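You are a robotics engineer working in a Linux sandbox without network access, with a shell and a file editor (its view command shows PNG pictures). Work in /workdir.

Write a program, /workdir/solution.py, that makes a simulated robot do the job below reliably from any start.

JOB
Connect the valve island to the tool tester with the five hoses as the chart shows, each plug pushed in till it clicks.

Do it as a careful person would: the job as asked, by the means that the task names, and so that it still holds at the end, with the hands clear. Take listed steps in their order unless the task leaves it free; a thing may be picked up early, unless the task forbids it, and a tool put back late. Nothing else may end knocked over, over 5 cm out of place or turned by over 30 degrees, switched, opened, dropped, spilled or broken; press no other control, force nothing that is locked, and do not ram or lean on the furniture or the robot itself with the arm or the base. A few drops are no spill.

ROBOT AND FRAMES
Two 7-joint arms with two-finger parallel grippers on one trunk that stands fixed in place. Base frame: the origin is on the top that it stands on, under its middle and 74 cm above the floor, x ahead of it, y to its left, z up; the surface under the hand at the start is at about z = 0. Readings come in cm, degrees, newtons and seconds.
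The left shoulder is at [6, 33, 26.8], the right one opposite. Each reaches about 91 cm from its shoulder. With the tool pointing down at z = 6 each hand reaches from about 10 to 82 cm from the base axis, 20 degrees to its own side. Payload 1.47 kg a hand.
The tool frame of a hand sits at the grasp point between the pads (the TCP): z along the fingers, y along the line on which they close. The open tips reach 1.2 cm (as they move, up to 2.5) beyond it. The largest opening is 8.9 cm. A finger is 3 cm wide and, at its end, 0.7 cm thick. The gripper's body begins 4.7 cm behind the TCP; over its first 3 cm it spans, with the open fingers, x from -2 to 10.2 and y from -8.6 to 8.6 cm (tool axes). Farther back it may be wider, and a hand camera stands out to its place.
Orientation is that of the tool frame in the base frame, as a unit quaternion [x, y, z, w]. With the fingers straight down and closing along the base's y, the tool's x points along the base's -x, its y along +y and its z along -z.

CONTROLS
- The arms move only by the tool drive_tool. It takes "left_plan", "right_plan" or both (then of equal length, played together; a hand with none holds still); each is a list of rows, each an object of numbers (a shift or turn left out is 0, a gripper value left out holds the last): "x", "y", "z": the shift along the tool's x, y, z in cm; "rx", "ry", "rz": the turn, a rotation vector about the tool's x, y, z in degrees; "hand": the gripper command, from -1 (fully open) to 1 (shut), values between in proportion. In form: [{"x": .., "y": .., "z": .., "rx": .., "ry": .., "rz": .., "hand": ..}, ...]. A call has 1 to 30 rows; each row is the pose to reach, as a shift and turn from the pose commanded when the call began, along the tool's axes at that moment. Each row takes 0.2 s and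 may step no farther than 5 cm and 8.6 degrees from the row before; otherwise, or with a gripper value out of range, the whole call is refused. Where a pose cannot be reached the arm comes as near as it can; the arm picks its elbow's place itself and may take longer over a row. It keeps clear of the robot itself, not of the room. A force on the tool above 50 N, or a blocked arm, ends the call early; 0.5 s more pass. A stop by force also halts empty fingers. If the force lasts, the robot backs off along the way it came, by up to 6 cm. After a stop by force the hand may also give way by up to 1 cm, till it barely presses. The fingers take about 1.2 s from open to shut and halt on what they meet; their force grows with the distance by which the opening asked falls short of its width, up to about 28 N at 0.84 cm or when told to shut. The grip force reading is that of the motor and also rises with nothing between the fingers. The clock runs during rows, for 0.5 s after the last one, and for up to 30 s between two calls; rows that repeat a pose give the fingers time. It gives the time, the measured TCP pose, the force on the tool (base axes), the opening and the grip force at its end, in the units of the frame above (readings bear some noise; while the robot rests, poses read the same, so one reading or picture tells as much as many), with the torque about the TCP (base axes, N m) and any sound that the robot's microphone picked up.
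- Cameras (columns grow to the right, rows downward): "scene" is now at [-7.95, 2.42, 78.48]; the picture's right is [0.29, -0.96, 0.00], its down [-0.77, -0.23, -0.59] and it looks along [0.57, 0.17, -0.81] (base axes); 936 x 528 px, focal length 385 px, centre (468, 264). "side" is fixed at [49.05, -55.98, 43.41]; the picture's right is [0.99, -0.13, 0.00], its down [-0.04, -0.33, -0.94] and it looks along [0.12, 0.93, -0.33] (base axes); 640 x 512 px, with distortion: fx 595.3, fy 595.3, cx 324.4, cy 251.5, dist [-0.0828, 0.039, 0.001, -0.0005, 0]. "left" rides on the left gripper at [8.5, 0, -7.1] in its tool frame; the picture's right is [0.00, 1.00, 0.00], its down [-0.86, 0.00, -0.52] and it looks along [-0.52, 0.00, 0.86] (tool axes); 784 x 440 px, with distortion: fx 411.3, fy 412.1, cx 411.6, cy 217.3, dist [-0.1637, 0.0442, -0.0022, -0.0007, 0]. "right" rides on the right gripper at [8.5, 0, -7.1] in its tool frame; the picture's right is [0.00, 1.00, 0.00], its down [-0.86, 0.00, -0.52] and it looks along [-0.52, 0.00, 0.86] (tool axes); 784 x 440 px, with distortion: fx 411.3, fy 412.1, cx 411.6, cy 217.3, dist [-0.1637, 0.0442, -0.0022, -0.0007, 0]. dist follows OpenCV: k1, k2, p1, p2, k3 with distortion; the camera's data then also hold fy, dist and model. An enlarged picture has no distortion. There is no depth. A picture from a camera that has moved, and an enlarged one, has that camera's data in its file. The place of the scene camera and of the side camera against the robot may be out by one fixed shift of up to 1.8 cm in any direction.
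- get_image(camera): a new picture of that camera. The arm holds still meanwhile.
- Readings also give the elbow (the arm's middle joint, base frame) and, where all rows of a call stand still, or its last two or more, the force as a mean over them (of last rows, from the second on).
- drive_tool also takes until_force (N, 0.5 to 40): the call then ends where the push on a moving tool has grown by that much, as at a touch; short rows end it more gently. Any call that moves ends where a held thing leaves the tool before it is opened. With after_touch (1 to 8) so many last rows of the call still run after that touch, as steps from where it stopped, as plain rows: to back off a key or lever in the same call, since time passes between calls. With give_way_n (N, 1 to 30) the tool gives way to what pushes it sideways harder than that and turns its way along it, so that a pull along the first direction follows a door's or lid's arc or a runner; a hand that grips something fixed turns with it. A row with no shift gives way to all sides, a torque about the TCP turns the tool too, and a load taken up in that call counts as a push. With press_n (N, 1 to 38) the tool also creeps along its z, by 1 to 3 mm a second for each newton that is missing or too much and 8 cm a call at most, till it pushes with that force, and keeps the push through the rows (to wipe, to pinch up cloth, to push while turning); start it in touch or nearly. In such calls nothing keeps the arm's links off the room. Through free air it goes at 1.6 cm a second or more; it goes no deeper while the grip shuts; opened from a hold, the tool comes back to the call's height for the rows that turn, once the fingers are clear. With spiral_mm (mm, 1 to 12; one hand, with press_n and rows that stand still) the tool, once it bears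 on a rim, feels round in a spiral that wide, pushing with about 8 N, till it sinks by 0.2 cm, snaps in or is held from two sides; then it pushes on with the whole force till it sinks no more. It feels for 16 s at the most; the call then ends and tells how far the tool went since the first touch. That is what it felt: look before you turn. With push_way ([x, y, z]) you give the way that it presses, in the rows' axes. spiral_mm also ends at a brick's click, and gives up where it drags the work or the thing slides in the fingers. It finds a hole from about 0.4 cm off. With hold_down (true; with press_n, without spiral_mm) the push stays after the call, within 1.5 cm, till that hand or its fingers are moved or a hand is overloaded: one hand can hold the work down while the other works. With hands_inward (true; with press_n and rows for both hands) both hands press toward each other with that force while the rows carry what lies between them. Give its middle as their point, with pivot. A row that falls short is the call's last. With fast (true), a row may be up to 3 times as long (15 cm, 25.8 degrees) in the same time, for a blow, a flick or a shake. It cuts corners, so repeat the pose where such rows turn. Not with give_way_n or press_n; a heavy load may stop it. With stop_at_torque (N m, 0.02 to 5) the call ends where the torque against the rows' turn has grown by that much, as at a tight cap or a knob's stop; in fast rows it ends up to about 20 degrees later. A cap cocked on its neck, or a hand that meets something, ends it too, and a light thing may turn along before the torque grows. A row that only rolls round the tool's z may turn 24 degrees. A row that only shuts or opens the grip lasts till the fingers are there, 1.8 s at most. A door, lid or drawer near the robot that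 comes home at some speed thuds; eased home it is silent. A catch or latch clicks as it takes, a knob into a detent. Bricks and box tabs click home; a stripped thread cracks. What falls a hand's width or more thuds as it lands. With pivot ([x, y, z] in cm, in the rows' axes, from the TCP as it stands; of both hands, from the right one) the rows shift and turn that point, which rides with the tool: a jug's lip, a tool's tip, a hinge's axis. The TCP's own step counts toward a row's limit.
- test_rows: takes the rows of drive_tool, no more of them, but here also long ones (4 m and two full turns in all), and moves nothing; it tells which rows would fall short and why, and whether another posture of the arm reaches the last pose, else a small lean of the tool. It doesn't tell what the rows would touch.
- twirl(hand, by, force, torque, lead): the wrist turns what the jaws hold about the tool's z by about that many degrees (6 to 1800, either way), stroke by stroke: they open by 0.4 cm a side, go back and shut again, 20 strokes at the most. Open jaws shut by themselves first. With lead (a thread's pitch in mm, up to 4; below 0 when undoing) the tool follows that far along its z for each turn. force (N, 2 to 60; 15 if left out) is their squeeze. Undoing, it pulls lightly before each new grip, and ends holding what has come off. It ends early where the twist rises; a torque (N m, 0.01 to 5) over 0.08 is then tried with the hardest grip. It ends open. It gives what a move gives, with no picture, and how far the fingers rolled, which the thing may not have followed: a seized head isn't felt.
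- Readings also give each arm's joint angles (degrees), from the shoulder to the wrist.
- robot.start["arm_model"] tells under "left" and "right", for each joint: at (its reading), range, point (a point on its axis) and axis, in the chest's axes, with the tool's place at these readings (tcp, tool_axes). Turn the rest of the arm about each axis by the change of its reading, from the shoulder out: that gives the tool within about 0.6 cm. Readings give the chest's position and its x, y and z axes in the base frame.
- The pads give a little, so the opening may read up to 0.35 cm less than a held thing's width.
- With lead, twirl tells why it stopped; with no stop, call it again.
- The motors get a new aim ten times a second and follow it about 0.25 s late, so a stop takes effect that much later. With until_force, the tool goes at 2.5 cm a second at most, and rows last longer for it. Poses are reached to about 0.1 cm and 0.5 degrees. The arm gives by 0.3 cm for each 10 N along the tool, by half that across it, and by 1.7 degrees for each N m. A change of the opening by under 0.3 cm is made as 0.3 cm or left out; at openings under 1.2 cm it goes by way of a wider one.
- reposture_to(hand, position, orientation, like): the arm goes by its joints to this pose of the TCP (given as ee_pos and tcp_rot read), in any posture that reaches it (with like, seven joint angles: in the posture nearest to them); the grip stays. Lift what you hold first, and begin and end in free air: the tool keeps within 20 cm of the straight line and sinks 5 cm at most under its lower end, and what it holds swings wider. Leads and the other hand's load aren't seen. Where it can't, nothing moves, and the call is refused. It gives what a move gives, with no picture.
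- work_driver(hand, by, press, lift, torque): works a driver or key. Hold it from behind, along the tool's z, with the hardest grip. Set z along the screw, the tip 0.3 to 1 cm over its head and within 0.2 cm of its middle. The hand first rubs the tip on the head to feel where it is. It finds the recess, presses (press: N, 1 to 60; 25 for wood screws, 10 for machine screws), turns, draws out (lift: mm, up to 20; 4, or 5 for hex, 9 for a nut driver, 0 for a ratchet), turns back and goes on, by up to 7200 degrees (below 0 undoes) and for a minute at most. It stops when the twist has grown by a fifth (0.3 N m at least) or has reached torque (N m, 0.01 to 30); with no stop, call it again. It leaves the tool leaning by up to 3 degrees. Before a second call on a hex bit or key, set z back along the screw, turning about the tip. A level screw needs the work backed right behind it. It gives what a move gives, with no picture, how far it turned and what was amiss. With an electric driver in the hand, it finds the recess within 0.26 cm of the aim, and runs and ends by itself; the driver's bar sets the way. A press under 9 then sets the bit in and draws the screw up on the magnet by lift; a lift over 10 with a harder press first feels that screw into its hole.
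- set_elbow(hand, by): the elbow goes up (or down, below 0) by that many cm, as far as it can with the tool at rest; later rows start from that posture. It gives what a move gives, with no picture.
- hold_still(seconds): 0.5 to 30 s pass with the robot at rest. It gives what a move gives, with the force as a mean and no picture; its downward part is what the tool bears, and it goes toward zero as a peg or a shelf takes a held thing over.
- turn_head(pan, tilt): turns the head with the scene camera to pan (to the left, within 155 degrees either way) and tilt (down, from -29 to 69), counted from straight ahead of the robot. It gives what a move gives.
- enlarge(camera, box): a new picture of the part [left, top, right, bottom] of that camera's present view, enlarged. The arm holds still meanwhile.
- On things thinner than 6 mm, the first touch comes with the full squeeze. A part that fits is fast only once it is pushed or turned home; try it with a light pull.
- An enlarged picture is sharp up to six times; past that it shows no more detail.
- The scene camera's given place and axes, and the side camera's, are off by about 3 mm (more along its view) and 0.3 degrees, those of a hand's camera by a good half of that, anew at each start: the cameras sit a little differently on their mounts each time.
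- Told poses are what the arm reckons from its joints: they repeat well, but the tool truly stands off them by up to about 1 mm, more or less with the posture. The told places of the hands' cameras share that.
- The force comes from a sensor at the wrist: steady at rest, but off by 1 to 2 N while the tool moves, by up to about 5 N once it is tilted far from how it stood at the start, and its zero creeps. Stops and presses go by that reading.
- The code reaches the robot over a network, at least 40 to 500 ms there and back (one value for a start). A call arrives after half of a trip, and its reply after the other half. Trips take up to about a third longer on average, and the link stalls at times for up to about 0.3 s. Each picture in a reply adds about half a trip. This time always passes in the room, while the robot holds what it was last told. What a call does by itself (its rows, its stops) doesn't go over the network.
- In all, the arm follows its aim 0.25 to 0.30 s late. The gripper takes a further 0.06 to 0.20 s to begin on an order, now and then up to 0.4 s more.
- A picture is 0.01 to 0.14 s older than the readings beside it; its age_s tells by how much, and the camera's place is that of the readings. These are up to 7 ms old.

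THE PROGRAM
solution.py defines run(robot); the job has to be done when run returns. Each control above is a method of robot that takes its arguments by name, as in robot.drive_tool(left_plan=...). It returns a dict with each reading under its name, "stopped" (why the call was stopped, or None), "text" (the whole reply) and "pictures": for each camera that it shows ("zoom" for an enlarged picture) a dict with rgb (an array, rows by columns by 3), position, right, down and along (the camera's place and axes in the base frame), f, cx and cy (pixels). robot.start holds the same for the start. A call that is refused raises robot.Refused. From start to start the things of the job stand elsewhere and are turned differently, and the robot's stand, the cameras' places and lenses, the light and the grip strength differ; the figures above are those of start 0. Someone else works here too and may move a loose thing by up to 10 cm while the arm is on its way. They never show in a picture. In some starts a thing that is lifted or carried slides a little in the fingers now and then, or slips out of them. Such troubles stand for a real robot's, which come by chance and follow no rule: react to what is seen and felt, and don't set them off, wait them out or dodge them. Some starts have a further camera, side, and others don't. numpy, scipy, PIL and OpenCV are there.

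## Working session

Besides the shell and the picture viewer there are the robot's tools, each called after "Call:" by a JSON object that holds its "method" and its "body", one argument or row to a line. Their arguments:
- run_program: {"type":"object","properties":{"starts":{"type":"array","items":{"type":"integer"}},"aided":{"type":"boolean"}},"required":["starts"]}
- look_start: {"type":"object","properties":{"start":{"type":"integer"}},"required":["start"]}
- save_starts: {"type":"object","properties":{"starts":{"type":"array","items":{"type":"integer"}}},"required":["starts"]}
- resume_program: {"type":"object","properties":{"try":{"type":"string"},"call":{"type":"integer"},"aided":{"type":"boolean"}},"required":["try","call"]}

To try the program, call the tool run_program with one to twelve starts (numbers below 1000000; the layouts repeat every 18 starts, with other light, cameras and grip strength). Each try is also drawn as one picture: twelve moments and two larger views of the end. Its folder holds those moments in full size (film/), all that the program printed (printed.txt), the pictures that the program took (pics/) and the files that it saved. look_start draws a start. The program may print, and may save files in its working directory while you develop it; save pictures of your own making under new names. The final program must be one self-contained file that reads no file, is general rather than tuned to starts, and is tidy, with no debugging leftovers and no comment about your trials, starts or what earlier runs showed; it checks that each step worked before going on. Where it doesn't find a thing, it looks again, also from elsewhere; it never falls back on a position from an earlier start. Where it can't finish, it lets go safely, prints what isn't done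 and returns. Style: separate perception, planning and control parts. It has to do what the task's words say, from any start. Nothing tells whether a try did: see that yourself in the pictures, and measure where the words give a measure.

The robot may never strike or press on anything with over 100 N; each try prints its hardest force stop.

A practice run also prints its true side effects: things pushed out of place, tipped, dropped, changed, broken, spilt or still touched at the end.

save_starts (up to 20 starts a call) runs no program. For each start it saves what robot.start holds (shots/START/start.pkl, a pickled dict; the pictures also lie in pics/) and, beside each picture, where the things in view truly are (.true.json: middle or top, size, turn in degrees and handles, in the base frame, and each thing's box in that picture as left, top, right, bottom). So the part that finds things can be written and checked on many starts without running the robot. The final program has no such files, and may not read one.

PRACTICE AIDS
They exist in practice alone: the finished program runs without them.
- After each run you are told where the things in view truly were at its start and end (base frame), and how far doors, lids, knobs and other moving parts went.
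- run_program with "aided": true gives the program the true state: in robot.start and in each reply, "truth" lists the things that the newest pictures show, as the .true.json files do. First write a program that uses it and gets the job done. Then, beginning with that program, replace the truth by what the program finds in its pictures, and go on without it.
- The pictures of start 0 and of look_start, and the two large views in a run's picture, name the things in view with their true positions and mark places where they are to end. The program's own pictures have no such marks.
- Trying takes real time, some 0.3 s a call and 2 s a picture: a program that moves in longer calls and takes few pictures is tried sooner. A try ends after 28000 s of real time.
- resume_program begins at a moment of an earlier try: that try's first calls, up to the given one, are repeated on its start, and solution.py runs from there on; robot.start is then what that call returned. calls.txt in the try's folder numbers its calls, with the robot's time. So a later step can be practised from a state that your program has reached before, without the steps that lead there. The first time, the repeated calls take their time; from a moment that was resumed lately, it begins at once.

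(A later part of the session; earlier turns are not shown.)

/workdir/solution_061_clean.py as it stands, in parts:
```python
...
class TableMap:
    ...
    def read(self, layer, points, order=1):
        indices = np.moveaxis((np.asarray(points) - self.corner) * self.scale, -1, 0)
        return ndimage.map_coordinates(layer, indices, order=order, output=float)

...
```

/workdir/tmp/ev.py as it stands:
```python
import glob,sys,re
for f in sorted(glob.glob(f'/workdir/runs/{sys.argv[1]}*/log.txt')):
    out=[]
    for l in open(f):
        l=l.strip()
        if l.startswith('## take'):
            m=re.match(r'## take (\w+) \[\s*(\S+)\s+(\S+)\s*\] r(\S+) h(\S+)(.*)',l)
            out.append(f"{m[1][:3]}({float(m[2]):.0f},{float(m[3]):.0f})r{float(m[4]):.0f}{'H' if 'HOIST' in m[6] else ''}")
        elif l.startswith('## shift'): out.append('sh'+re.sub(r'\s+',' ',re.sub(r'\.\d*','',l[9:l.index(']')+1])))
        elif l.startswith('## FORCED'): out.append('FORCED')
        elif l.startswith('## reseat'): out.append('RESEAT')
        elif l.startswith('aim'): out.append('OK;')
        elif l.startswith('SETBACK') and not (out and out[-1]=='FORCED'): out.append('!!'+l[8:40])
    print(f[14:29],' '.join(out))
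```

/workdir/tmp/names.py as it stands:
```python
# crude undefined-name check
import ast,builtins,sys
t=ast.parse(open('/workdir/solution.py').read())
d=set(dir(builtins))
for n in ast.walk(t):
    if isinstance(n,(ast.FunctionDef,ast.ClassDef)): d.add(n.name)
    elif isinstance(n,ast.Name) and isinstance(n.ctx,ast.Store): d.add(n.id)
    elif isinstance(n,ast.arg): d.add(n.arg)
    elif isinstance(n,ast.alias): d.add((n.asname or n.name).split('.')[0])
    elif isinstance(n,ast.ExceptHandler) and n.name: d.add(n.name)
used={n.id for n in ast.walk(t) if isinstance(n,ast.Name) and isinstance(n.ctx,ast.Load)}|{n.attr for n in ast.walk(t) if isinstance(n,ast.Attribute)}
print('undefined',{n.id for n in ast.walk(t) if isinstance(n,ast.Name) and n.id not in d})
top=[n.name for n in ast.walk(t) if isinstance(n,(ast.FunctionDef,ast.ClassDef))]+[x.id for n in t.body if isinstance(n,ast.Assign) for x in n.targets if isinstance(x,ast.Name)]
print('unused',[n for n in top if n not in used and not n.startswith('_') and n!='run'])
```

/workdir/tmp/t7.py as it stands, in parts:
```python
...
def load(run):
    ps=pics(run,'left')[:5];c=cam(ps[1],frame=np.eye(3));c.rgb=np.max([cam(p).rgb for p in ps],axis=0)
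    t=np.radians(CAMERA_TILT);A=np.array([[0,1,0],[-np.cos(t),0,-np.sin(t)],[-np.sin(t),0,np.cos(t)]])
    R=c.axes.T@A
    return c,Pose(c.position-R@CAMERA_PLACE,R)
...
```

View /workdir/tmp/s.jpg

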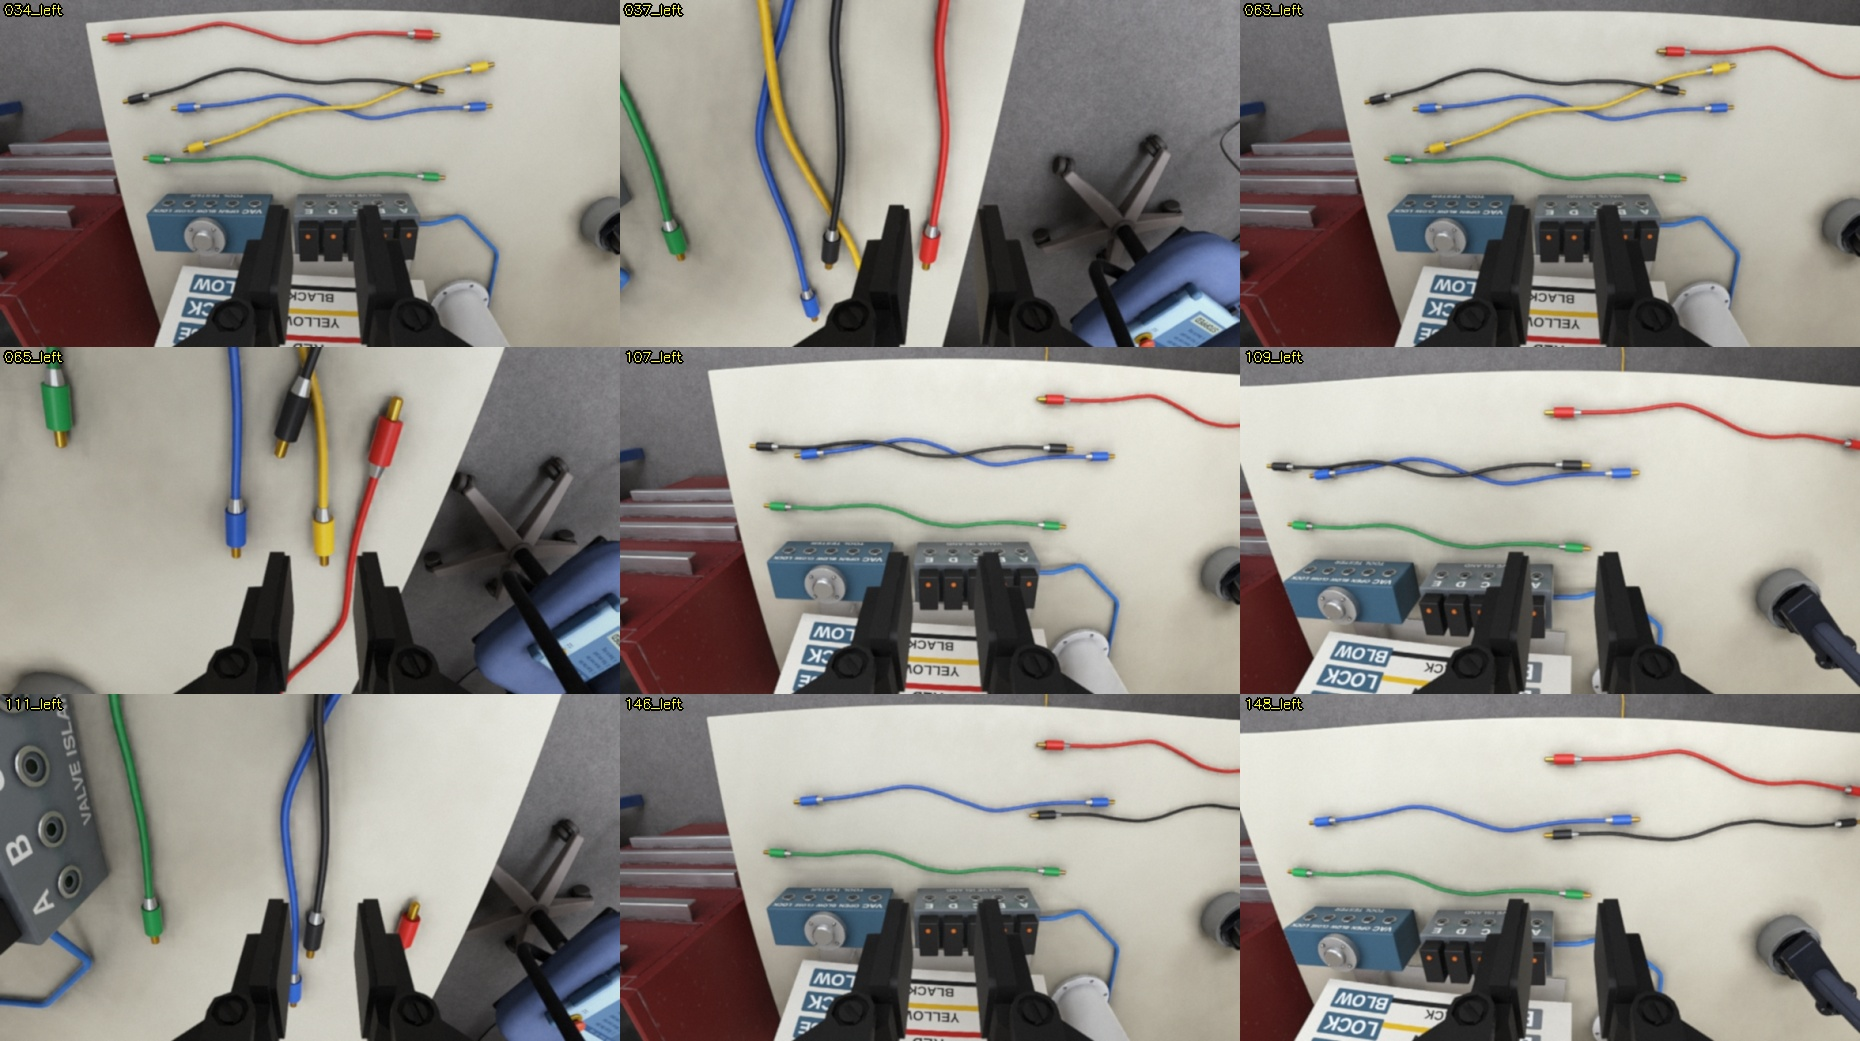

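```bash
cd /workdir; python3 tmp/ev.py 051_start986752; python3 tmp/ev.py 032_start154; ls runs/061_start207388/film; sed -n '/^## take yellow/,/^## take/p' runs/051_start986752/log.txt | cut -c1-110 | head -50
```

```text
051_start986752 red(32,51)r13 yel(27,36)r7H yel(24,21)r27 bla(22,47)r11H blu(20,44)r16 gre(10,38)r3 red(31,38)r4 OK; yel(23,11)r13 sh[5 2] red(24,48)r9 red(30,45)r4 OK; yel(25,39)r4 OK; yel(28,47)r4 OK; sh[ 4 -0] blu(20,42)r-0 blu(24,39)r4 OK; sh[7 3] blu(20,43)r13 blu(28,37)r4 OK; bla(18,39)r4 OK; bla(26,40)r4 OK; gre(11,35)r14 gre(15,38)r4 OK; gre(25,32)r4 OK;
032_start154/lo red(32,51)r13 bla(25,50)r13H yel(25,42)r13H blu(20,44)r16 gre(10,38)r3 red(30,38)r4 OK; red(29,44)r4 OK; yel(23,39)r4 OK; yel(27,47)r4 OK; sh[0 7] blu(16,42)r-0 blu(17,46)r4 OK; sh[6 1] blu(21,45)r13 blu(27,37)r4 OK; bla(20,38)r4 OK; bla(25,40)r4 OK; gre(11,35)r14 gre(15,38)r4 OK; gre(25,33)r4 OK;
00_0s.png
01_47s.png
02_71s.png
03_110s.png
04_156s.png
05_197s.png
06_275s.png
07_341s.png
08_469s.png
09_643s.png
10_713s.png
11_822s.png
## take yellow [26.93 35.81] r6.6 h102  HOIST
51 82.5 travel<look_again<g p [26.88 35.75 12.47] h102 F [0.14 0.28 0.2 ] w 2.38 q [107, 30, -78, 124, 36, 55,
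52 get_image look<look_again<g<take
   again [-0.08 -0.07] dh -0.4
53 84.7 follow<take<g p [26.92 35.8   9.94] h102 F [0.28 0.14 0.3 ] w 1.64 q [103, 31, -73, 124, 39, 52, 63]
54 86.2 follow<touch_down<take p [26.83 35.69  4.14] h102 F [0.14 0.   0.4 ] w 1.64 q [95, 36, -62, 125, 46, 4
55 88.8 nudge<touch_down<take p [26.83 35.69  2.56] h102 F [-0.21  0.07  0.9 ] w 1.64 q  stopped in row 9 (lef
56 89.8 nudge<touch_down<take p [26.81 35.71  2.63] h102 F [0.14 0.14 0.3 ] w 1.64 q 
57 91.4 nudge<close_on<take p [26.81 35.72  2.62] h102 F [0.15 0.23 0.22] w 0.51 q 
58 92.6 follow<draw_aside<stage_one p [26.81 35.81  7.53] h102 F [ 0.21  0.35 -0.3 ] w 0.51 q [100, 32, -67, 1
59 93.9 travel<glide<draw_aside p [26.83 35.72 13.65] h102 F [ 0.49  0.35 -0.1 ] w 0.51 q [109, 29, -80, 123, 
60 95.2 travel<glide<draw_aside p [26.83 35.74 19.77] h100 F [ 0.28  0.57 -0.3 ] w 0.51 q [116, 35, -93, 118, 
61 96.3 travel<glide<draw_aside p [26.82 35.77 25.84] h100 F [ 0.07  0.21 -0.3 ] w 0.51 q [119, 33, -100, 111,
62 97.6 travel<glide<draw_aside p [26.81 35.79 31.97] h99 F [ 0.07  0.78 -0.2 ] w 0.51 q [116, 38, -105, 102, 
63 98.8 travel<glide<draw_aside p [26.88 35.79 38.08] h97 F [ 0.21  0.21 -0.3 ] w 0.51 q [109, 40, -108, 90, 3
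64 100.1 travel<glide<draw_aside p [26.88 35.72 44.21] h97 F [ 0.21 -0.07 -0.4 ] w 0.51 q [100, 40, -108, 75, 
65 101.3 travel<glide<draw_aside p [25.75 41.1  44.18] h95 F [ 0.21 -0.21 -0.3 ] w 0.51 q [93, 39, -107, 75, 4
66 102.5 travel<glide<draw_aside p [24.64 46.53 44.25] h93 F [-0.    0.28 -0.2 ] w 0.51 q [83, 38, -104, 72, 4
67 103.7 travel<glide<draw_aside p [23.49 51.97 44.15] h91 F [ 0.07  0.07 -0.2 ] w 0.51 q [72, 38, -100, 69, 4
68 105.0 travel<glide<draw_aside p [23.53 46.83 42.4 ] h91 F [ 0.07  0.07 -0.3 ] w 0.51 q [87, 41, -108, 79, 4
69 106.3 travel<glide<draw_aside p [23.58 41.63 40.69] h91 F [ 0.07  0.21 -0.2 ] w 0.51 q [100, 43, -113, 88, 
70 107.6 travel<glide<draw_aside p [23.71 36.52 38.92] h91 F [ 0.07  0.07 -0.1 ] w 0.51 q [114, 40, -115, 95, 
71 108.9 travel<glide<draw_aside p [23.77 31.32 37.14] h91 F [0.21 0.07 0.1 ] w 0.51 q [128, 37, -116, 100, 33
72 110.8 travel<glide<draw_aside p [23.88 27.27 33.77] h91 F [ 0.21  0.21 -0.2 ] w 0.51 q [135, 39, -115, 106,
73 112.0 travel<glide<draw_aside p [23.96 23.31 30.41] h91 F [ 0.21 -0.21 -0.2 ] w 0.51 q [144, 35, -113, 112,
74 113.1 travel<glide<draw_aside p [24.09 19.33 27.05] h91 F [0.28 0.14 0.  ] w 0.51 q [147, 36, -108, 115, 34
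75 114.3 travel<glide<draw_aside p [24.13 15.23 23.66] h91 F [0.35 0.35 0.2 ] w 0.51 q [151, 30, -102, 118, 31
76 115.8 travel<glide<draw_aside p [24.15 11.17 18.27] h91 F [0.14 0.   0.  ] w 0.51 q [148, 22, -88, 121, 26,
77 117.3 travel<glide<draw_aside p [24.33  7.12 12.89] h91 F [ 0.21  0.21 -0.2 ] w 0.51 q [126, 17, -58, 122, 
78 119.2 travel<glide<draw_aside p [24.37  3.03  7.51] h91 F [ 0.14  0.28 -0.2 ] w 0.51 q [96, 19, -22, 121, 1
79 120.2 travel<glide<draw_aside p [24.37  3.03  7.51] h91 F [ 0.14  0.28 -0.1 ] w 0.51 q [96, 19, -22, 121, 1
80 122.8 nudge<lay_down<draw_aside p [24.35  3.05  3.  ] h91 F [0.35 0.21 0.2 ] w 0.51 q 
81 124.2 nudge<grip<lay_down p [24.35  3.05  3.  ] h91 F [0.4  0.16 0.24] w 1.72 q 
82 125.4 nudge<lay_down<draw_aside p [24.42  3.06  4.25] h91 F [ 0.35  0.07 -0.2 ] w 1.72 q 
83 126.8 nudge<grip<lay_down p [24.42  3.06  4.24] h91 F [ 0.37  0.11 -0.07] w 4.25 q 
84 129.2 follow<rise<survey p [24.44  2.95 13.89] h91 F [0.21 0.07 0.  ] w 2.42 q [96, 12, -22, 118, 6, 50, 11
85 133.8 travel<survey<handle_next p [22.81 55.28 41.54] h-0 F [ 0.35  0.07 -0.1 ] w 2.46 q [78, 41, -109, 85,
86 get_image look<survey<handle_next<advance
   plugs red [([30.63, 39.32], 91, 71, 0.0)]
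   plugs yellow [([23.41, 44.64], 91, 84, 0.0)]
   plugs green [([13.3, 82.92], 86, 103, 0.0), ([9.96, 37.62], -95, 103, 0.0)]
   plugs blue [([21.73, 76.47], 94, 104, 2.0), ([21.63, 31.14], -87, 104, 2.0)]
   plugs black [([22.46, 37.94], -89, 104, 2.4), ([23.23, 83.37], 86, 104, 2.4)]
## take yellow [23.91 20.83] r26.7 h104  
## take yellow [22.81 11.33] r13.1 h79  
211 328.4 travel<look_again<g p [22.83 11.2  12.55] h79 F [0.64 0.35 0.1 ] w 2.3 q [143, 22, -79, 128, 28, 51,
212 get_image look<look_again<g<take
   again [-0.17 -0.16] dh -1.0
213 330.6 follow<take<g p [22.66 11.29  9.96] h78 F [0.42 0.   0.1 ] w 1.72 q [138, 24, -73, 130, 32, 47, 76]
214 331.9 follow<touch_down<take p [22.61 11.17  4.05] h78 F [0.49 0.21 0.  ] w 1.72 q [126, 30, -59, 130, 41,
```

```bash
cd /workdir; python3 - <<'E'
import cv2,numpy as np
a=cv2.imread('runs/061_start207388/film/03_110s.png');print(a.shape)
h,w=a.shape[:2]
c=a[0:int(h*.95),int(w*.3):int(w*.8)]
cv2.imwrite('tmp/s.jpg',cv2.resize(c,None,fx=1000/c.shape[1],fy=1000/c.shape[1],interpolation=cv2.INTER_CUBIC))
E
python3 - <<'E'
# outcome of every hoist in the logs: where the far plug came down against the lane
import glob,re,numpy as np
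for f in sorted(glob.glob('/workdir/runs/0[3-6]*/log.txt')):
    if int(f[14:17])<32: continue
    L=open(f).read().split('\n')
    for i,l in enumerate(L):
        m=re.match(r'## take (\w+) \[\s*(\S+)\s+(\S+)\s*\] r(\S+) h(\S+).*HOIST',l)
        if not m: continue
        col=m[1];P=[];res=None;cov=None
        for x in L[:i][::-1]:
            if x.startswith('   plugs '+col): cov=max([p[3] for p in eval(x[9+len(col):])]+[0]);break
        for x in L[i+1:]:
            g=re.search(r'glide<draw_aside p \[\s*(\S+)\s+(\S+)\s+(\S+)\s*\]',x)
            if g: P.append([float(v) for v in g.groups()])
            if 'SETBACK' in x: res='SB';break
            if x.startswith('   plugs '+col): res=[(p[0],p[1]) for p in eval(x[9+len(col):])];break
        if P and res!='SB':
            P=np.array(P);top=P[P[:,1].argmax()]
            far=max(res,key=lambda p:p[0][1],default=None)
            print(f[14:28],col[:3],'r',m[4],'cov',cov,'top %.0f,%.0f'%tuple(top[:2]),'end %.0f,%.0f'%tuple(P[-1,:2]),'far',far and '%+.1f y%.0f h%d'%(far[0][0]-top[0],far[0][1],far[1]))
E
```

```text
(400, 640, 3)
032_start108/l gre r 9.9 cov 0.0 top 15,54 end 17,6 far -0.2 y44 h93
032_start108/l yel r 13.1 cov 0.0 top 25,43 end 24,4 far -0.5 y39 h80
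032_start117/l yel r 13.9 cov 0.0 top 15,51 end 17,6 far -0.5 y40 h88
032_start117/l bla r 13.0 cov 0.0 top 20,49 end 21,4 far +0.9 y39 h80
032_start154/l bla r 13.0 cov 0.0 top 25,50 end 21,4 far -6.0 y39 h84
032_start154/l yel r 13.1 cov 0.0 top 25,42 end 24,4 far -2.1 y40 h92
032_start156/l gre r 13.9 cov 0.0 top 15,50 end 18,6 far -0.9 y40 h90
032_start156/l yel r 9.9 cov 0.0 top 11,21 end 11,21 far -0.4 y62 h89
033_start115/l yel r 11.4 cov 0.0 top 15,53 end 17,8 far -2.1 y44 h95
033_start123/l red r 7.5 cov 0.0 top 24,39 end 24,3 far +1.8 y44 h85
033_start123/l yel r 9.9 cov 0.0 top 15,54 end 17,6 far -0.1 y44 h91
033_start129/l gre r 14.7 cov 0.0 top 15,50 end 18,6 far -1.7 y39 h90
033_start132/l gre r 11.5 cov 0.0 top 11,57 end 11,24 far +11.3 y59 h69
033_start132/l gre r 12.2 cov 0.0 top 11,56 end 11,24 far +16.1 y56 h48
033_start132/l gre r 12.2 cov 0.0 top 11,56 end 11,24 far +16.4 y55 h45
033_start135/l yel r 13.9 cov 0.0 top 15,51 end 17,6 far -3.9 y40 h99
033_start135/l bla r 13.0 cov 0.0 top 20,49 end 21,4 far -1.5 y39 h86
033_start143/l blu r 12.2 cov 0.0 top 19,39 end 21,4 far +0.4 y39 h85
033_start143/l yel r 6.7 cov 0.0 top 15,56 end 17,6 far -1.1 y47 h97
033_start152/l red r 12.3 cov 0.0 top 26,42 end 24,4 far -9.5 y39 h100
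033_start152/l yel r 14.6 cov 0.0 top 15,50 end 17,6 far -1.5 y39 h91
035_start102/l gre r 13.9 cov 0.0 top 15,50 end 18,6 far -0.7 y40 h90
035_start103/l yel r 14.7 cov 0.0 top 15,50 end 17,6 far +2.8 y40 h82
035_start103/l blu r 12.2 cov 0.0 top 29,45 end 21,4 far -10.1 y39 h86
035_start105/l red r 6.7 cov 0.0 top 24,40 end 24,3 far +2.9 y44 h83
035_start105/l yel r 9.8 cov 0.0 top 15,56 end 17,6 far -4.8 y46 h104
035_start105/l gre r 14.7 cov 0.0 top 10,54 end 11,24 far -0.2 y58 h89
035_start107/l blu r 12.2 cov 0.0 top 19,39 end 21,4 far +0.5 y39 h84
035_start107/l yel r 6.7 cov 0.0 top 15,56 end 18,6 far -0.0 y47 h90
035_start109/l gre r 13.1 cov 0.0 top 15,51 end 18,6 far -1.2 y41 h91
035_start109/l blu r 13.1 cov 0.0 top 23,42 end 21,4 far -1.5 y40 h92
035_start109/l yel r 14.7 cov 0.0 top 11,54 end 11,24 far -1.3 y58 h88
035_start110/l yel r 14.6 cov 0.0 top 19,37 end 21,3 far -1.6 y37 h95
035_start111/l gre r 14.7 cov 0.0 top 15,50 end 17,6 far -1.0 y40 h89
035_start121/l yel r 14.7 cov 0.0 top 15,50 end 17,6 far +2.4 y40 h83
035_start121/l blu r 12.2 cov 0.0 top 31,48 end 21,4 far -13.6 y39 h87
048_start68954 red r 13.1 cov 0.0 top 24,48 end 24,4 far +6.7 y39 h77
048_start68954 yel r 8.3 cov 0.0 top 15,56 end 18,6 far -1.9 y47 h94
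050_start11849 gre r 10.7 cov 0.0 top 20,43 end 22,7 far +0.5 y45 h89
050_start30404 yel r 13.1 cov 0.0 top 20,42 end 22,4 far +0.4 y39 h86
050_start33198 red r 6.7 cov 0.0 top 23,52 end 24,3 far -0.2 y44 h89
050_start33198 yel r 8.2 cov 0.0 top 15,55 end 17,6 far +0.3 y46 h92
050_start40734 yel r 10.7 cov 0.0 top 15,60 end 18,7 far +0.2 y45 h92
050_start44751 yel r 14.7 cov 0.0 top 15,55 end 17,6 far +4.5 y40 h87
050_start57617 yel r 14.7 cov 0.0 top 15,55 end 17,6 far +2.3 y40 h83
050_start60491 gre r 13.1 cov 0.0 top 21,21 end 22,4 far -3.3 y40 h93
050_start65322 yel r 13.9 cov 0.0 top 15,55 end 17,6 far -0.5 y40 h89
050_start65322 bla r 12.2 cov 0.0 top 19,52 end 21,4 far +3.4 y39 h78
050_start76991 yel r 14.7 cov 0.0 top 19,49 end 21,3 far +0.6 y36 h87
050_start76991 bla r 14.7 cov 0.0 top 23,45 end 24,3 far +2.2 y36 h83
050_start83496 red r 7.5 cov 0.0 top 23,51 end 24,3 far +6.5 y43 h78
050_start83496 yel r 8.3 cov 0.0 top 15,55 end 17,6 far +0.3 y46 h92
050_start92266 yel r 14.6 cov 0.0 top 19,49 end 21,3 far -1.7 y37 h98
050_start92266 yel r 14.7 cov 0.0 top 20,48 end 22,3 far -0.7 y36 h86
051_start30526 gre r 9.9 cov 0.0 top 15,55 end 17,6 far +1.1 y44 h91
051_start30526 yel r 13.1 cov 0.0 top 23,48 end 24,4 far +0.2 y39 h84
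051_start30829 red r 13.1 cov 0.0 top 23,48 end 24,4 far -3.4 y39 h92
051_start30829 blu r 13.1 cov 0.0 top 19,51 end 21,4 far -0.0 y39 h85
051_start48677 blu r 12.2 cov 0.0 top 19,51 end 21,4 far +1.2 y39 h81
051_start48677 yel r 7.5 cov 0.0 top 15,56 end 18,6 far -0.4 y46 h91
051_start56490 yel r 14.7 cov 0.0 top 15,55 end 18,6 far +2.2 y40 h84
051_start61041 gre r 13.1 cov 0.0 top 15,55 end 18,6 far -1.5 y41 h92
051_start61041 blu r 12.2 cov 0.0 top 19,51 end 21,4 far +1.5 y40 h93
051_start66477 gre r 12.2 cov 0.0 top 20,46 end 22,4 far -0.6 y39 h90
051_start66955 gre r 13.9 cov 0.0 top 15,55 end 18,6 far -0.6 y40 h90
051_start98675 yel r 6.6 cov 0.0 top 23,52 end 24,3 far -0.1 y45 h91
051_start98675 bla r 11.4 cov 0.0 top 19,52 end 21,3 far -1.0 y40 h95
054_start20325 yel r 14.6 cov 0.0 top 19,49 end 21,3 far -2.9 y36 h100
054_start46828 gre r 9.9 cov 0.0 top 15,55 end 17,6 far +2.8 y45 h92
054_start46828 yel r 12.3 cov 0.0 top 23,48 end 24,4 far +0.6 y39 h84
054_start57411 blu r 13.1 cov 0.0 top 23,48 end 25,5 far +0.7 y39 h87
054_start57411 gre r 13.1 cov 0.0 top 15,55 end 18,6 far -1.2 y40 h92
054_start65272 yel r 10.7 cov 0.0 top 15,60 end 17,7 far -0.1 y45 h94
055_start20325 yel r 14.6 cov 0.0 top 19,49 end 21,3 far -5.0 y36 h110
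055_start46828 yel r 13.1 cov 0.0 top 23,48 end 24,4 far +0.2 y39 h84
055_start57411 blu r 13.1 cov 0.0 top 24,48 end 25,5 far +1.5 y39 h85
055_start57411 gre r 13.0 cov 0.0 top 15,55 end 18,6 far -0.4 y40 h90
055_start57411 yel r 14.6 cov 0.0 top 11,55 end 11,24 far +0.3 y57 h84
055_start65272 yel r 11.4 cov 0.0 top 15,60 end 17,8 far -2.2 y44 h95
056_start20325 yel r 14.7 cov 0.0 top 19,49 end 21,3 far -4.9 y36 h111
056_start20325 blu r 6.7 cov 0.0 top 20,49 end 22,3 far +2.7 y44 h87
056_start20325 blu r 12.3 cov 0.0 top 20,50 end 22,3 far -1.1 y39 h88
056_start20325 bla r 14.7 cov 0.0 top 23,41 end 24,3 far +0.6 y36 h87
056_start32426 blu r 12.2 cov 0.0 top 19,51 end 21,4 far +0.8 y40 h85
056_start65272 yel r 11.4 cov 0.0 top 15,60 end 17,8 far -1.8 y44 h103
056_start95684 blu r 13.1 cov 0.0 top 20,46 end 21,4 far -0.4 y40 h90
056_start95684 gre r 8.3 cov 6.8 top 20,45 end 21,3 far +0.5 y43 h58
057_start10930 gre r 14.7 cov 0.0 top 15,55 end 17,6 far -1.0 y39 h89
057_start32426 blu r 12.2 cov 0.0 top 19,51 end 21,3 far +1.2 y39 h84
057_start32426 yel r 7.5 cov 0.0 top 15,56 end 17,6 far -1.1 y47 h97
057_start65272 yel r 11.4 cov 0.0 top 15,60 end 17,8 far +0.0 y45 h93
058_start65272 yel r 10.7 cov 0.0 top 15,60 end 17,7 far -2.2 y44 h95
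060_start52968 red r 12.2 cov 0.0 top 26,49 end 28,4 far +0.3 y40 h99
060_start52968 blu r 12.2 cov 0.0 top 20,46 end 22,4 far +0.8 y39 h85
060_start52968 gre r 12.2 cov 0.0 top 20,38 end 22,4 far +1.8 y39 h81
060_start52968 yel r 12.2 cov 0.0 top 30,55 end 22,4 far -9.5 y39 h82
060_start68257 blu r 12.2 cov 0.0 top 19,52 end 21,4 far +1.5 y40 h96
060_start68257 gre r 13.1 cov 0.0 top 15,55 end 17,7 far -1.1 y42 h89
060_start68257 yel r 14.7 cov 0.0 top 10,55 end 11,24 far -1.4 y57 h88
060_start68257 red r 12.2 cov 0.0 top 25,49 end 27,4 far +2.6 y40 h92
060_start68257 bla r 12.2 cov 0.0 top 23,48 end 24,4 far +0.7 y39 h81
060_start68257 blu r 12.2 cov 0.0 top 20,46 end 21,4 far -0.4 y39 h101
060_start89719 yel r 11.4 cov 0.0 top 15,60 end 17,8 far -2.6 y44 h96
060_start89719 blu r 10.6 cov 0.0 top 20,50 end 21,7 far +1.1 y45 h84
060_start99268 gre r 14.7 cov 0.0 top 20,41 end 22,3 far -0.4 y36 h84
060_start99268 blu r 14.7 cov 0.0 top 30,39 end 22,3 far -9.2 y36 h82
```

View /workdir/tmp/s.jpg

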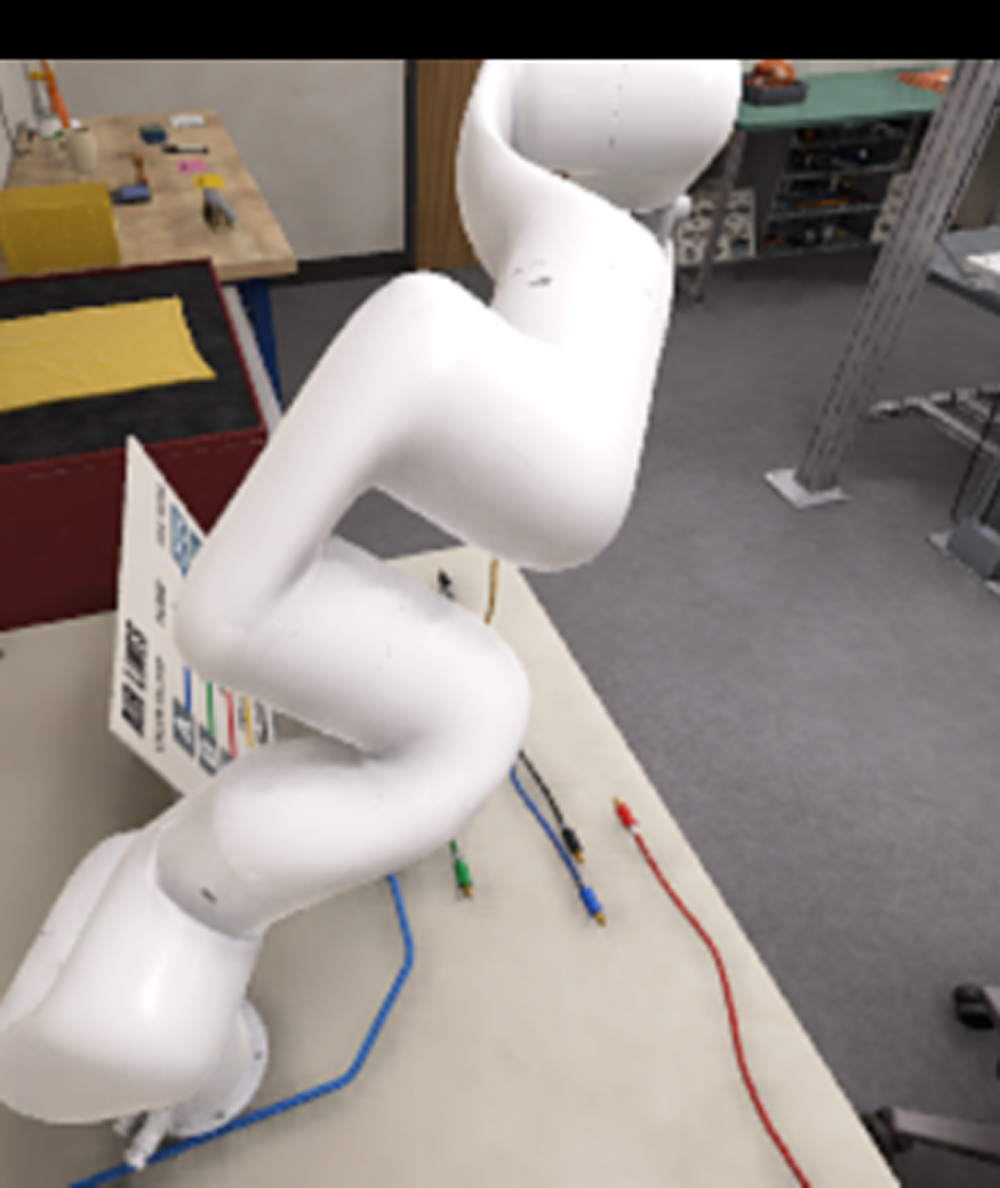

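```bash
cd /workdir; ls runs/061_start207388/pics | head -8; cat > solution.py <<'E'
import numpy as np
def run(robot):
    F=np.array([[1,1,0],[-1,1,0],[0,0,2**.5]])/2**.5
    print('hand',(np.array(robot.start['left_ee_pos'])@F).round(1))
    for k in range(6):
        r=robot.get_image(camera='side' if k%2 and 'side' in robot.start.get('pictures',{}) else 'scene')
        print(r['time'],[(np.array(t['middle'])@F).round(1).tolist() for t in r.get('truth') or [] if 'yellow' in t['name']])
E
python3 -c "
import json,glob
print(str(json.load(open(sorted(glob.glob('/workdir/shots/*/pics/*scene.true.json'))[0])))[:400])"
```

```text
000_left.json
000_left.png
000_right.json
000_right.png
000_scene.json
000_scene.png
000_side.json
000_side.png
{'time_s': 0.0, 'things': [{'name': 'blue hose', 'centre': [48.4, 36.0, 0.4], 'corners': [[33.9, 21.3, 0.7], [63.3, 50.3, 0.7], [63.3, 50.3, 0.7], [33.9, 21.3, 0.7]], 'top_z': 0.7, 'box': [379, 194, 443, 304]}, {'name': 'blue hose plug', 'centre': [32.3, 19.8, 0.7], 'size': [1.4, 1.4, 4.9], 'yaw': 134.0, 'tilt': 90, 'foot_top_z': [0.0, 1.4], 'box': [441, 303, 452, 322]}, {'name': 'blue hose plug',
```

```bash
cd /workdir; cat > solution.py <<'E'
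import numpy as np
def run(robot):
    F=np.array([[1,1,0],[-1,1,0],[0,0,2**.5]])/2**.5
    print('hand',(np.array(robot.start['left_ee_pos'])@F).round(1))
    for k in range(7):
        r=robot.get_image(camera='side')
        print(r['time'],[(np.array(t['centre'])@F).round(1).tolist() for t in r.get('truth') or [] if 'yellow hose plug' in t['name']])
E
```

```text
(no output)
```

Call:
{"method": "resume_program", "body": {
  "try": "061_start207388",
  "call": 68,
  "aided": true
}}

```text
start 207388: the program crashed; ended at 111 s after 1 calls; force stops 0; side effects: yellow hose is still touched; picture: runs/062_start207388/film.png
truly, at the start (base frame, cm): blue hose middle [53.3, 23.1, 0.4]; blue hose plug middle [37.4, 6.9, 0.7], turned 139.0 degrees; blue hose plug middle [69.5, 39.0, 0.7], turned 140.0 degrees; green hose middle [50.8, 34.6, 0.4]; green hose plug middle [33.5, 19.7, 0.7], turned -49.0 degrees; green hose plug middle [68.1, 49.4, 0.7], turned 131.0 degrees; red hose middle [67.8, 22.2, 0.4]; red hose plug middle [51.5, 6.2, 0.7], turned 134.0 degrees; red hose plug middle [84.2, 38.1, 0.7], turned 134.0 degrees; yellow hose middle [53.2, 22.9, 0.6]; yellow hose plug middle [42.0, 3.0, 0.7], turned 148.0 degrees; yellow hose plug middle [64.4, 42.9, 0.7], turned 149.0 degrees; black hose middle [62.0, 26.0, 0.4]; black hose plug middle [45.0, 10.8, 0.8], turned 155.0 degrees; black hose plug middle [76.4, 43.5, 0.7], turned 145.0 degrees; air line chart middle [33.4, 50.7, 16.8], turned 41.0 degrees
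truly, at the end (base frame, cm): blue hose middle [53.3, 22.6, 0.4]; blue hose plug middle [37.1, 6.7, 0.7], turned 137.0 degrees; blue hose plug middle [69.3, 38.6, 0.7], turned -39.0 degrees; green hose middle [50.8, 34.6, 0.4]; green hose plug middle [33.5, 19.7, 0.7], turned -49.0 degrees; green hose plug middle [68.1, 49.4, 0.7], turned 131.0 degrees; red hose middle [32.2, -8.6, 0.4]; red hose plug middle [14.6, -23.2, 0.7], turned 127.0 degrees; red hose plug middle [49.0, 6.9, 0.7], turned -45.0 degrees; yellow hose middle [58.3, 25.4, 26.6]; yellow hose plug middle [50.4, 17.2, 42.5], turned 143.0 degrees; yellow hose plug middle [59.8, 26.8, 4.3], turned 167.0 degrees; black hose middle [58.9, 27.1, 0.7]; black hose plug middle [42.8, 10.9, 0.7], turned -46.0 degrees; black hose plug middle [75.6, 42.8, 0.7], turned -49.0 degrees
hand [23.3 52.  44.2]
Traceback (most recent call last):
  File "solution.py", line 7, in run
    print(r['time'],[(np.array(t['centre'])@F).round(1).tolist() for t in r.get('truth') or [] if 'yellow hose plug' in t['name']])
          ~^^^^^^^^
KeyError: 'time'
```

Call:
{"method": "resume_program", "body": {
  "try": "061_start207388",
  "call": 72,
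  "aided": true
}}

```text
start 207388: the program crashed; ended at 116 s after 1 calls; force stops 0; side effects: yellow hose is still touched; picture: runs/063_start207388/film.png
truly, at the start (base frame, cm): blue hose middle [53.3, 23.1, 0.4]; blue hose plug middle [37.4, 6.9, 0.7], turned 139.0 degrees; blue hose plug middle [69.5, 39.0, 0.7], turned 140.0 degrees; green hose middle [50.8, 34.6, 0.4]; green hose plug middle [33.5, 19.7, 0.7], turned -49.0 degrees; green hose plug middle [68.1, 49.4, 0.7], turned 131.0 degrees; red hose middle [67.8, 22.2, 0.4]; red hose plug middle [51.5, 6.2, 0.7], turned 134.0 degrees; red hose plug middle [84.2, 38.1, 0.7], turned 134.0 degrees; yellow hose middle [53.2, 22.9, 0.6]; yellow hose plug middle [42.0, 3.0, 0.7], turned 148.0 degrees; yellow hose plug middle [64.4, 42.9, 0.7], turned 149.0 degrees; black hose middle [62.0, 26.0, 0.4]; black hose plug middle [45.0, 10.8, 0.8], turned 155.0 degrees; black hose plug middle [76.4, 43.5, 0.7], turned 145.0 degrees; air line chart middle [33.4, 50.7, 16.8], turned 41.0 degrees
truly, at the end (base frame, cm): blue hose middle [53.3, 22.6, 0.4]; blue hose plug middle [37.1, 6.7, 0.7], turned 137.0 degrees; blue hose plug middle [69.4, 38.6, 0.7], turned -41.0 degrees; green hose middle [50.8, 34.6, 0.4]; green hose plug middle [33.5, 19.7, 0.7], turned -49.0 degrees; green hose plug middle [68.1, 49.4, 0.7], turned 131.0 degrees; red hose middle [32.2, -8.6, 0.4]; red hose plug middle [49.0, 6.9, 0.7], turned -45.0 degrees; yellow hose middle [47.4, 13.7, 21.8]; yellow hose plug middle [35.9, 2.4, 35.5], turned 145.0 degrees; yellow hose plug middle [56.5, 20.5, 2.2], turned 166.0 degrees; black hose middle [58.9, 27.1, 0.7]; black hose plug middle [42.8,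 10.9, 0.7], turned -46.0 degrees; black hose plug middle [75.6, 42.8, 0.7], turned -49.0 degrees
hand [23.5 31.2 37.2]
Traceback (most recent call last):
  File "solution.py", line 7, in run
    print(r['time'],[(np.array(t['centre'])@F).round(1).tolist() for t in r.get('truth') or [] if 'yellow hose plug' in t['name']])
          ~^^^^^^^^
KeyError: 'time'
```

```bash
cd /workdir; cat > solution.py <<'E'
import numpy as np
def run(robot):
    F=np.array([[1,1,0],[-1,1,0],[0,0,2**.5]])/2**.5
    print('hand',(np.array(robot.start['left_ee_pos'])@F).round(1))
    r=robot.get_image(camera='side')
    print([(np.array(t['centre'])@F).round(1).tolist() for t in r.get('truth') or [] if 'yellow' in t['name']])
E
```

```text
(no output)
```

Call:
{"method": "resume_program", "body": {
  "try": "061_start207388",
  "call": 75,
  "aided": true
}}

```text
start 207388: the program ran to its end; ended at 119 s after 1 calls; force stops 0; side effects: yellow hose is still touched; picture: runs/064_start207388/film.png
truly, at the start (base frame, cm): blue hose middle [53.3, 23.1, 0.4]; blue hose plug middle [37.4, 6.9, 0.7], turned 139.0 degrees; blue hose plug middle [69.5, 39.0, 0.7], turned 140.0 degrees; green hose middle [50.8, 34.6, 0.4]; green hose plug middle [33.5, 19.7, 0.7], turned -49.0 degrees; green hose plug middle [68.1, 49.4, 0.7], turned 131.0 degrees; red hose middle [67.8, 22.2, 0.4]; red hose plug middle [51.5, 6.2, 0.7], turned 134.0 degrees; red hose plug middle [84.2, 38.1, 0.7], turned 134.0 degrees; yellow hose middle [53.2, 22.9, 0.6]; yellow hose plug middle [42.0, 3.0, 0.7], turned 148.0 degrees; yellow hose plug middle [64.4, 42.9, 0.7], turned 149.0 degrees; black hose middle [62.0, 26.0, 0.4]; black hose plug middle [45.0, 10.8, 0.8],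 turned 155.0 degrees; black hose plug middle [76.4, 43.5, 0.7], turned 145.0 degrees; air line chart middle [33.4, 50.7, 16.8], turned 41.0 degrees
truly, at the end (base frame, cm): blue hose middle [53.3, 22.6, 0.4]; blue hose plug middle [37.1, 6.7, 0.7], turned 137.0 degrees; blue hose plug middle [69.4, 38.6, 0.7], turned -41.0 degrees; green hose middle [50.8, 34.6, 0.4]; green hose plug middle [33.5, 19.7, 0.7], turned -49.0 degrees; green hose plug middle [68.1, 49.4, 0.7], turned 131.0 degrees; red hose middle [32.2, -8.6, 0.4]; red hose plug middle [49.0, 6.9, 0.7], turned -45.0 degrees; yellow hose middle [41.3, -0.8, 11.7]; yellow hose plug middle [27.5, -6.3, 25.4], turned 149.0 degrees; yellow hose plug middle [50.5, -3.1, -8.5], turned 169.0 degrees; black hose middle [58.9, 27.1, 0.7]; black hose plug middle [42.8, 10.9, 0.7], turned -46.0 degrees; black hose plug middle [75.6, 42.8, 0.7], turned -49.0 degrees
hand [23.7 19.1 27.1]
[[29.8, 28.6, 11.7], [23.9, 15.0, 25.4], [37.8, 33.6, -8.5]]
```

Call:
{"method": "resume_program", "body": {
  "try": "061_start207388",
  "call": 77,
  "aided": true
}}

```text
start 207388: the program ran to its end; ended at 122 s after 1 calls; force stops 0; side effects: yellow hose is still touched; picture: runs/065_start207388/film.png
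truly, at the start (base frame, cm): blue hose middle [53.3, 23.1, 0.4]; blue hose plug middle [37.4, 6.9, 0.7], turned 139.0 degrees; blue hose plug middle [69.5, 39.0, 0.7], turned 140.0 degrees; green hose middle [50.8, 34.6, 0.4]; green hose plug middle [33.5, 19.7, 0.7], turned -49.0 degrees; green hose plug middle [68.1, 49.4, 0.7], turned 131.0 degrees; red hose middle [67.8, 22.2, 0.4]; red hose plug middle [51.5, 6.2, 0.7], turned 134.0 degrees; red hose plug middle [84.2, 38.1, 0.7], turned 134.0 degrees; yellow hose middle [53.2, 22.9, 0.6]; yellow hose plug middle [42.0, 3.0, 0.7], turned 148.0 degrees; yellow hose plug middle [64.4, 42.9, 0.7], turned 149.0 degrees; black hose middle [62.0, 26.0, 0.4]; black hose plug middle [45.0, 10.8, 0.8], turned 155.0 degrees; black hose plug middle [76.4, 43.5, 0.7], turned 145.0 degrees; air line chart middle [33.4, 50.7, 16.8], turned 41.0 degrees
truly, at the end (base frame, cm): blue hose middle [53.3, 22.6, 0.4]; blue hose plug middle [37.1, 6.7, 0.7], turned 137.0 degrees; blue hose plug middle [69.4, 38.6, 0.7], turned -41.0 degrees; green hose middle [50.8, 34.6, 0.4]; green hose plug middle [33.5, 19.7, 0.7], turned -49.0 degrees; green hose plug middle [68.1, 49.4, 0.7], turned 131.0 degrees; red hose middle [32.2, -8.6, 0.4]; red hose plug middle [49.0, 6.9, 0.7], turned -45.0 degrees; yellow hose middle [37.3, -7.1, 4.5]; yellow hose plug middle [21.9, -12.2, 16.6], turned 144.0 degrees; yellow hose plug middle [47.0, -8.3, -15.1], turned 129.0 degrees; black hose middle [58.9, 27.1, 0.7]; black hose plug middle [42.8, 10.9, 0.7], turned -46.0 degrees; black hose plug middle [75.6, 42.8, 0.7], turned -49.0 degrees
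hand [23.9 11.1 18.3]
[[31.4, 21.4, 4.5], [24.0, 6.9, 16.6], [39.0, 26.7, -15.2]]
```

```bash
cd /workdir; cat > solution.py <<'E'
import numpy as np
def run(robot):
    r=robot.get_image(camera='left')
    def rows(total,n): return [dict(ry=total*(i+1)/n) for i in range(n)]
    robot.drive_tool(left_plan=rows(20.0,3))
    r=robot.get_image(camera='left')
    robot.drive_tool(left_plan=rows(15.0,2))
    r=robot.get_image(camera='left')
E
grep -n -B1 -A0 "lay_down<draw_aside" runs/051_start986752/log.txt | head -3 | cut -c1-100; awk '$1>=68 && $1<=90' runs/051_start986752/calls.txt | awk '{printf "%s:%s:%s ", $1,$2,substr($4,1,3)}'
```

```text
59-43 65.3 travel<glide<draw_aside p [27.87  4.4   7.47] h90 F [-0.07  0.49 -0.2 ] w 0.55 q [89, 23,
60:44 67.9 nudge<lay_down<draw_aside p [27.88  4.32  2.97] h90 F [-0.    0.14  0.  ] w 0.55 q 
61-45 69.3 nudge<grip<lay_down p [27.86  4.31  2.98] h90 F [0.08 0.16 0.03] w 1.64 q 
68:105.0:rep 69:106.3:rep 70:107.6:rep 71:108.9:rep 72:110.8:rep 73:112.0:rep 74:113.1:rep 75:114.3:rep 76:115.8:rep 77:117.3:rep 78:119.2:rep 79:120.2:rep 80:122.8:dri 81:124.2:dri 82:125.4:dri 83:126.8:dri 84:129.2:dri 85:133.8:rep 86:134.0:get 87:138.7:rep 88:139.0:get 89:140.9:dri 90:142.4:dri 
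```

```bash
cd /workdir && cp solution.py tmp/probe_last.py && cp solution_061_clean.py solution.py && wc -l solution.py && diff -rq src src_061 && python3 tmp/names.py; awk 'length>120' solution.py | wc -l; cat tmp/probe_last.py
```

```text
1910 solution.py
undefined set()
unused []
0
import numpy as np
def run(robot):
    r=robot.get_image(camera='left')
    def rows(total,n): return [dict(ry=total*(i+1)/n) for i in range(n)]
    robot.drive_tool(left_plan=rows(20.0,3))
    r=robot.get_image(camera='left')
    robot.drive_tool(left_plan=rows(15.0,2))
    r=robot.get_image(camera='left')
```

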